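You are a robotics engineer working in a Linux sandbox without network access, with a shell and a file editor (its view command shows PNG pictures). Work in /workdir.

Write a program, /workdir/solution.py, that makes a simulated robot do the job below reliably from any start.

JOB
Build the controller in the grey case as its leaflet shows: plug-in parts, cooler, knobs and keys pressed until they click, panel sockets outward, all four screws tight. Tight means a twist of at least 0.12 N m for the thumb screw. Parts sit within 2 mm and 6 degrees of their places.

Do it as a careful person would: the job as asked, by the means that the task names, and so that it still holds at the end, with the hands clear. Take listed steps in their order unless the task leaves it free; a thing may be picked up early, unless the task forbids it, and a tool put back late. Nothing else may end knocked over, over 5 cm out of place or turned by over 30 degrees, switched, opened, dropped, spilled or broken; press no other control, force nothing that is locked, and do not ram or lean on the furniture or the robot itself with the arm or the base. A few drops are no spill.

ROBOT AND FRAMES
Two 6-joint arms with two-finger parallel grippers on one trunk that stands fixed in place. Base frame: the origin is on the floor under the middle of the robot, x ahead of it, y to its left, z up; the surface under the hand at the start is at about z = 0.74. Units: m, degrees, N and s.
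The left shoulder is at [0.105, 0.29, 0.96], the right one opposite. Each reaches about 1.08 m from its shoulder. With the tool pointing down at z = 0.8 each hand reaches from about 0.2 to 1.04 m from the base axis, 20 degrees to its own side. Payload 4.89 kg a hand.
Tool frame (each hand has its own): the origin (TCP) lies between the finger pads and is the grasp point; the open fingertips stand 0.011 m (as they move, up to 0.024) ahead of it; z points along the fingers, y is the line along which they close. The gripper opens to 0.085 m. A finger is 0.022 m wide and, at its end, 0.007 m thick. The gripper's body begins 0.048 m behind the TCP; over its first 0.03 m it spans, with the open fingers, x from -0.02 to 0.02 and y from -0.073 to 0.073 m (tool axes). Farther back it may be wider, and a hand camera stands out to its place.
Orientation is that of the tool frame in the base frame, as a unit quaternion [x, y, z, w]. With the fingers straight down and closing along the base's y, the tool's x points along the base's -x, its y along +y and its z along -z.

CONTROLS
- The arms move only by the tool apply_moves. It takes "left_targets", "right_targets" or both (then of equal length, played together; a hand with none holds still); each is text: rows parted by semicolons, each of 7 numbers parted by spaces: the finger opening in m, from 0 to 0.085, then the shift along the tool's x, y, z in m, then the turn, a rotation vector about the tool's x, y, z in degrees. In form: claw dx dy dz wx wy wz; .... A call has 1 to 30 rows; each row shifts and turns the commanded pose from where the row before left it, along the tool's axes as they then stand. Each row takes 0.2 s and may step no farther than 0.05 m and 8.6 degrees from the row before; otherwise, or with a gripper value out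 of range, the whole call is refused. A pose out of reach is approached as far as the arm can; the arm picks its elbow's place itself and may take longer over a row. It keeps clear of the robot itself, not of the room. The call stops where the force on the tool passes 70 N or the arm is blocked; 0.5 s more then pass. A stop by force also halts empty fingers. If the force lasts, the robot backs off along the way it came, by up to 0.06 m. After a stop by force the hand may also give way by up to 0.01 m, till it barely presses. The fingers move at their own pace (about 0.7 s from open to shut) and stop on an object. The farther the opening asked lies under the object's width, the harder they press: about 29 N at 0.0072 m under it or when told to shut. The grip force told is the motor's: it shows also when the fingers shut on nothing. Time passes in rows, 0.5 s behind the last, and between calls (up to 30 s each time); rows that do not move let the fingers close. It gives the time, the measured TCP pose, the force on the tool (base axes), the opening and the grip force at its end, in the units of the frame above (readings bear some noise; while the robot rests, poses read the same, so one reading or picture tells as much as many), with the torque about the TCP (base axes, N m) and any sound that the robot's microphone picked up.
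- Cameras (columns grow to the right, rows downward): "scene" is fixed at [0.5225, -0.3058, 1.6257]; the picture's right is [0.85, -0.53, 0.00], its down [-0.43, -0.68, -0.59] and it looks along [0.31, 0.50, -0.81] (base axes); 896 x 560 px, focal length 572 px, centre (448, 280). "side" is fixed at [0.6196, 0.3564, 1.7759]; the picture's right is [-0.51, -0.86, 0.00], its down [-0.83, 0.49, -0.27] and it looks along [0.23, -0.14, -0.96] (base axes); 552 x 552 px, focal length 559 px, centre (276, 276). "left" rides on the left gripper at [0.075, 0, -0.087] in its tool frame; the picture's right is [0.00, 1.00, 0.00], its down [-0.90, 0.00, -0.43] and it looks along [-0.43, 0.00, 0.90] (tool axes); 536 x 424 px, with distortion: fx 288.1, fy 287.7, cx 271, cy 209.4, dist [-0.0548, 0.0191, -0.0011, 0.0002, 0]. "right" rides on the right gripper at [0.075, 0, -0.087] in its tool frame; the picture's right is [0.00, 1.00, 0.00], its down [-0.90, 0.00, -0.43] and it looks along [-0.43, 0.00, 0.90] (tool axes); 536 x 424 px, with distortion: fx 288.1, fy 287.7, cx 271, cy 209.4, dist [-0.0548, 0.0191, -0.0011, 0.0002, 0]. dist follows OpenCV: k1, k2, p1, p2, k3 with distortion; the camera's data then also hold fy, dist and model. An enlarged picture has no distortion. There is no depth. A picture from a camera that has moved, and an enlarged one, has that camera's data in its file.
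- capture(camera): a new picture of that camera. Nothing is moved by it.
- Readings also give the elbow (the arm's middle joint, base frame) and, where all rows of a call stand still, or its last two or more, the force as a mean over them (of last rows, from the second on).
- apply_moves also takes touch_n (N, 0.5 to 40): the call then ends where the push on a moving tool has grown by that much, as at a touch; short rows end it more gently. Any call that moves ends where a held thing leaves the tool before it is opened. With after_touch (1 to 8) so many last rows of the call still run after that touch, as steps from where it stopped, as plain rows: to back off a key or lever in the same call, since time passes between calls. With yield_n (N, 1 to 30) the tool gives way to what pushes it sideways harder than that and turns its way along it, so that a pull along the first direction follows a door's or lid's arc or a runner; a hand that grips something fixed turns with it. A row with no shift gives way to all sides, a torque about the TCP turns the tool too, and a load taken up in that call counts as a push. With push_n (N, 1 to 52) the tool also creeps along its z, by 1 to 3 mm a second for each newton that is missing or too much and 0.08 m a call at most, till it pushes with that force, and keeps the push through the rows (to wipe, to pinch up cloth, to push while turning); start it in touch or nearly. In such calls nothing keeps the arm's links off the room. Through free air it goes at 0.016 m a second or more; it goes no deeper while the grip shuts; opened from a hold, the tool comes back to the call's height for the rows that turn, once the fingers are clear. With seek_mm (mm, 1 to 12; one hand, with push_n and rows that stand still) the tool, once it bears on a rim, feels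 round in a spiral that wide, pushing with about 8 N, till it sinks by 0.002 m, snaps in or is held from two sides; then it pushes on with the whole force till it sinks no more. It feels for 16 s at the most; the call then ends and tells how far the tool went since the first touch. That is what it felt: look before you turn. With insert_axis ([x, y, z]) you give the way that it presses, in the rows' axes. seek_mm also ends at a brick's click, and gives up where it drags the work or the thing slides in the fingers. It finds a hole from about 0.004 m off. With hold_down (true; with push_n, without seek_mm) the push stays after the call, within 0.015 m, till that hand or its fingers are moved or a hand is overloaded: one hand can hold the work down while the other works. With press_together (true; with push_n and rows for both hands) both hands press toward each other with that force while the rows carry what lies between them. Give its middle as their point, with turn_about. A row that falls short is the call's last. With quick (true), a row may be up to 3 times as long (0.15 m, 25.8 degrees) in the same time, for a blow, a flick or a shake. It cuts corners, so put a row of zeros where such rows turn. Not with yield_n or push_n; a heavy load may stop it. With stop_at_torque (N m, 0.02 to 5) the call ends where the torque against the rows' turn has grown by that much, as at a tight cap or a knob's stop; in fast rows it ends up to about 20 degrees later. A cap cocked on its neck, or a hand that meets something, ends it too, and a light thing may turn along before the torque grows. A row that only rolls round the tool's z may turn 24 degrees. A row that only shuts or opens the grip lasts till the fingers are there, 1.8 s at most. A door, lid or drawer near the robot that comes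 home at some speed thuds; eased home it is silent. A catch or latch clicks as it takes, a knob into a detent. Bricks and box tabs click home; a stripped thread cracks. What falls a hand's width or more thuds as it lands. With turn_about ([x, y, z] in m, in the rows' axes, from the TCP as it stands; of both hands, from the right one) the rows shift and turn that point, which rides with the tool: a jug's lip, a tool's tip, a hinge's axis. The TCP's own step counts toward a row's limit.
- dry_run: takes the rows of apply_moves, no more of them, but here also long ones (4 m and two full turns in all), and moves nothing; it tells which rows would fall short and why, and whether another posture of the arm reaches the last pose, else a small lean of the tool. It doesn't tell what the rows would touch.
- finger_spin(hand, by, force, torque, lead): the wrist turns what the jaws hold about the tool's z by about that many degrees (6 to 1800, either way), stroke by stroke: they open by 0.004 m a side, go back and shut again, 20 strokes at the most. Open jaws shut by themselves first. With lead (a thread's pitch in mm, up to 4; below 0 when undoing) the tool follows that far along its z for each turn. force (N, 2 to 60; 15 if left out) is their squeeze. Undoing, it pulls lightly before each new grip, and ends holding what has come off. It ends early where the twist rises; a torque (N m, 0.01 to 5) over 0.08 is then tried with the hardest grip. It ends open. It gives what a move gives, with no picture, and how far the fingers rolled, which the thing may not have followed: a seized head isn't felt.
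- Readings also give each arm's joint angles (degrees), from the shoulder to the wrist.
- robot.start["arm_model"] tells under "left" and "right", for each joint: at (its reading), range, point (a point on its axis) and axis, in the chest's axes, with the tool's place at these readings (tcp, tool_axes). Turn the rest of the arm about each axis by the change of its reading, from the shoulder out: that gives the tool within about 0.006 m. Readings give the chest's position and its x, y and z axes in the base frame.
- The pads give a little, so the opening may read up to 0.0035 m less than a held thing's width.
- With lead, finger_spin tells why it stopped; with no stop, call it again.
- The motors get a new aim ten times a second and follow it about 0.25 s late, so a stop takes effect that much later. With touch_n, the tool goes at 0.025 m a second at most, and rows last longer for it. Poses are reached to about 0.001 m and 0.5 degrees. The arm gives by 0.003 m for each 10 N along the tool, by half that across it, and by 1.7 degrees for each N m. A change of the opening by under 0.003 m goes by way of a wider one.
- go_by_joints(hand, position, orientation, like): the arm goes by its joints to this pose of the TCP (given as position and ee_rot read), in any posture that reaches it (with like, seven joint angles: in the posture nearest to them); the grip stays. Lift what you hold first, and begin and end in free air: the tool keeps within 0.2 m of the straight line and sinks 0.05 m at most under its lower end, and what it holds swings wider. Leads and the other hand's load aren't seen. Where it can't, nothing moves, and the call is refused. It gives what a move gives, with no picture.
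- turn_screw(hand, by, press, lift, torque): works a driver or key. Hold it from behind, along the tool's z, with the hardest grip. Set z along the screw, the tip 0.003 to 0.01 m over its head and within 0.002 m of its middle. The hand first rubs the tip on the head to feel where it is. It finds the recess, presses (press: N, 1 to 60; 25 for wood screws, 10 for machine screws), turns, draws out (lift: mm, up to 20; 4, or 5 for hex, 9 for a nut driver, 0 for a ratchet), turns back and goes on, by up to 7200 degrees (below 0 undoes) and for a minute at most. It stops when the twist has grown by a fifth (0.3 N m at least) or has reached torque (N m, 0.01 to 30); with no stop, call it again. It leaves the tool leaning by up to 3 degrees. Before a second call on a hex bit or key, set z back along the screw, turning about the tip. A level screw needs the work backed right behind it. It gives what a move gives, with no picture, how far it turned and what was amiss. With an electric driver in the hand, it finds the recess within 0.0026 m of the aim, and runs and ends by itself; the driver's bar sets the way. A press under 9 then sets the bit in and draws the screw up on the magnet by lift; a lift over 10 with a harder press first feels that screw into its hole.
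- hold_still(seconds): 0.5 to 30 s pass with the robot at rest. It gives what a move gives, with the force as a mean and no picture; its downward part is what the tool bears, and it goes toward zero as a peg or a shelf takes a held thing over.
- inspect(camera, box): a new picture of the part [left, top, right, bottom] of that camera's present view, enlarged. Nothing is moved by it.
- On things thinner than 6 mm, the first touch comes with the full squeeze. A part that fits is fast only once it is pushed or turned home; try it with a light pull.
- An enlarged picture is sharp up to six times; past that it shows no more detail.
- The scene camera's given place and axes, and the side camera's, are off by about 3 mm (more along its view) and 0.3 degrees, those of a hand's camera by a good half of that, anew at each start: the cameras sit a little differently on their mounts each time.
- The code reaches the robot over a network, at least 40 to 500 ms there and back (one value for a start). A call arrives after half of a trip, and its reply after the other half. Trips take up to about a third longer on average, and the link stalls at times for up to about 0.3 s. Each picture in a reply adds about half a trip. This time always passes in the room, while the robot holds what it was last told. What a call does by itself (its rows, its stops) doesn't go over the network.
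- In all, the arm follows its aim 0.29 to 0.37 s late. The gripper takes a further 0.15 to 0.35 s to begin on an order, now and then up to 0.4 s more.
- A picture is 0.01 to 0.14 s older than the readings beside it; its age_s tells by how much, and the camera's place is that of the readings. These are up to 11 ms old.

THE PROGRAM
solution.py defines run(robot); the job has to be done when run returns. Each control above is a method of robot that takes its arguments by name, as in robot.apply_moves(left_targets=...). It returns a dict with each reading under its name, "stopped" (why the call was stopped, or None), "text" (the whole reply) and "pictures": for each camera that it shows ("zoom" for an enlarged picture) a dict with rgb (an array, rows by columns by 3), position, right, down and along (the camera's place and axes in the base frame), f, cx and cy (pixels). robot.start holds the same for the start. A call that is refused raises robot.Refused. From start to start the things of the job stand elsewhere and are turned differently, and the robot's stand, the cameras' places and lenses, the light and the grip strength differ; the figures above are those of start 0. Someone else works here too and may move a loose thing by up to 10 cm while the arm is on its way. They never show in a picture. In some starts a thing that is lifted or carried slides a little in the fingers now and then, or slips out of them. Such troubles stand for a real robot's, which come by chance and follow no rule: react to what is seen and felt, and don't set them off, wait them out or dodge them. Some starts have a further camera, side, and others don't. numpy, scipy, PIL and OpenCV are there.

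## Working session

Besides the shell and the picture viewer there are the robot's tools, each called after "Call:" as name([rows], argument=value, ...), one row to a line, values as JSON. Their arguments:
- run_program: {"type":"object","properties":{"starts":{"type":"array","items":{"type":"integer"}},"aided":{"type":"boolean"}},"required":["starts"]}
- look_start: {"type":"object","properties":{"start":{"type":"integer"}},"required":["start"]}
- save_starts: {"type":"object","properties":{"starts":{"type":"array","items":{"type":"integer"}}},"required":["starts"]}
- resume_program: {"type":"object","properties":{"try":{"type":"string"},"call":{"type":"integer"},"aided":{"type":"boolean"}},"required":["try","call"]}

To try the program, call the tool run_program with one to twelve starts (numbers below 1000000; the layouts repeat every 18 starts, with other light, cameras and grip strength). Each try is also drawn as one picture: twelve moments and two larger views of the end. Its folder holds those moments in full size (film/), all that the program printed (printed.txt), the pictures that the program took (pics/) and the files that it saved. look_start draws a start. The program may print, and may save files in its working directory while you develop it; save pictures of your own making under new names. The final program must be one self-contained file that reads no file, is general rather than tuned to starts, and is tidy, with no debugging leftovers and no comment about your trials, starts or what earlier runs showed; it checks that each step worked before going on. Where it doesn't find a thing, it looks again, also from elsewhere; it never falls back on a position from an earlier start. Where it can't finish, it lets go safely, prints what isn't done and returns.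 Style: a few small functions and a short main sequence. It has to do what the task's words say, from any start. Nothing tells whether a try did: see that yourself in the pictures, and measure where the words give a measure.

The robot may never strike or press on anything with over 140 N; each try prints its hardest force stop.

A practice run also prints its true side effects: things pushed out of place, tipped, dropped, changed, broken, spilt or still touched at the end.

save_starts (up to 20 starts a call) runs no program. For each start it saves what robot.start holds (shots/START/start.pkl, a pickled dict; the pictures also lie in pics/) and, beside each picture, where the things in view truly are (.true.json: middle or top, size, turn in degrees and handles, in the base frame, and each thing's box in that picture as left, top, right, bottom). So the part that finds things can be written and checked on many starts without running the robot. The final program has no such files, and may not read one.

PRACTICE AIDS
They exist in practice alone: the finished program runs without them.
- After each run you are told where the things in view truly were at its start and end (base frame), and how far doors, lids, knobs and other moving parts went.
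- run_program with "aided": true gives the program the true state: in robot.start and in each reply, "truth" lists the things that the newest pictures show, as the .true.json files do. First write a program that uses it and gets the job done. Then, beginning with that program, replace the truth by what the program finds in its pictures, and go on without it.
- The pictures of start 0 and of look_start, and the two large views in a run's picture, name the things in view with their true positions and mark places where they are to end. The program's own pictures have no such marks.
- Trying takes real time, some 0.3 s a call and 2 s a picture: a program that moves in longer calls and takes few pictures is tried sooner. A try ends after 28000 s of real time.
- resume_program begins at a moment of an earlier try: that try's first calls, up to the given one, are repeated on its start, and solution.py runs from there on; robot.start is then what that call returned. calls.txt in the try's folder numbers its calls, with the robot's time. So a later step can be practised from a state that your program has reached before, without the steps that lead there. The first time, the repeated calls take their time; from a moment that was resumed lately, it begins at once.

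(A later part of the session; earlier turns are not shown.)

View /workdir/w/search045.png

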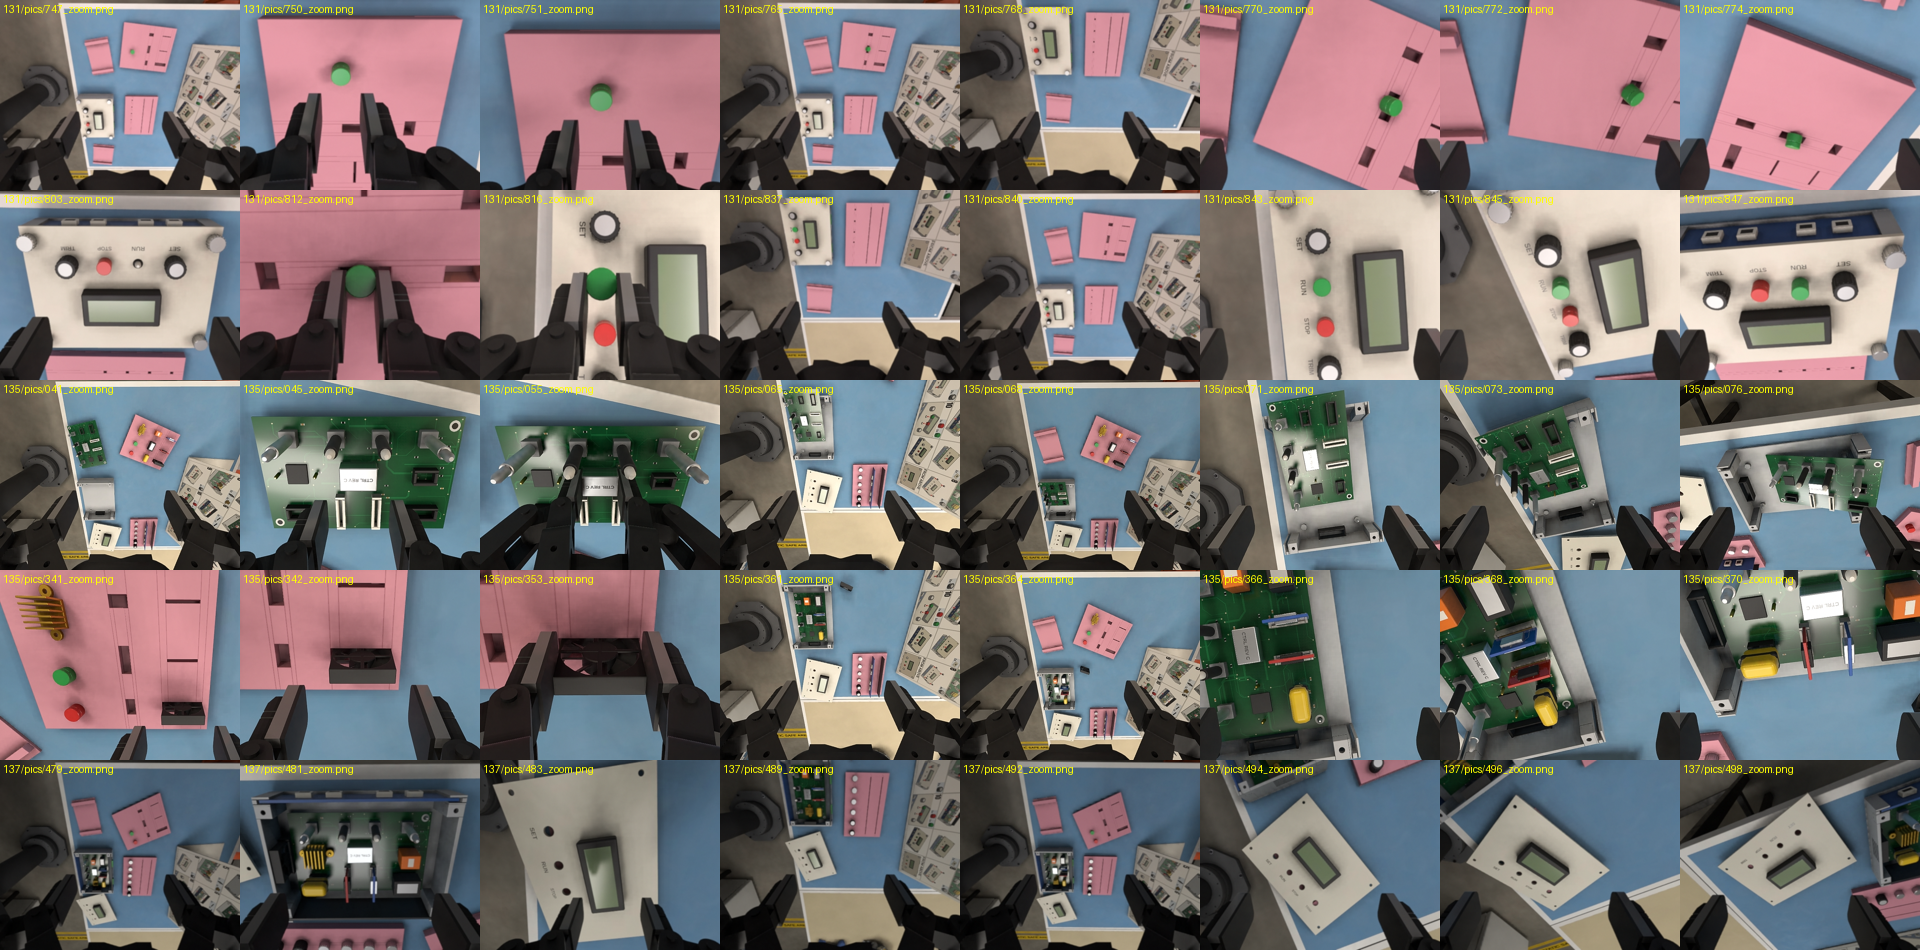

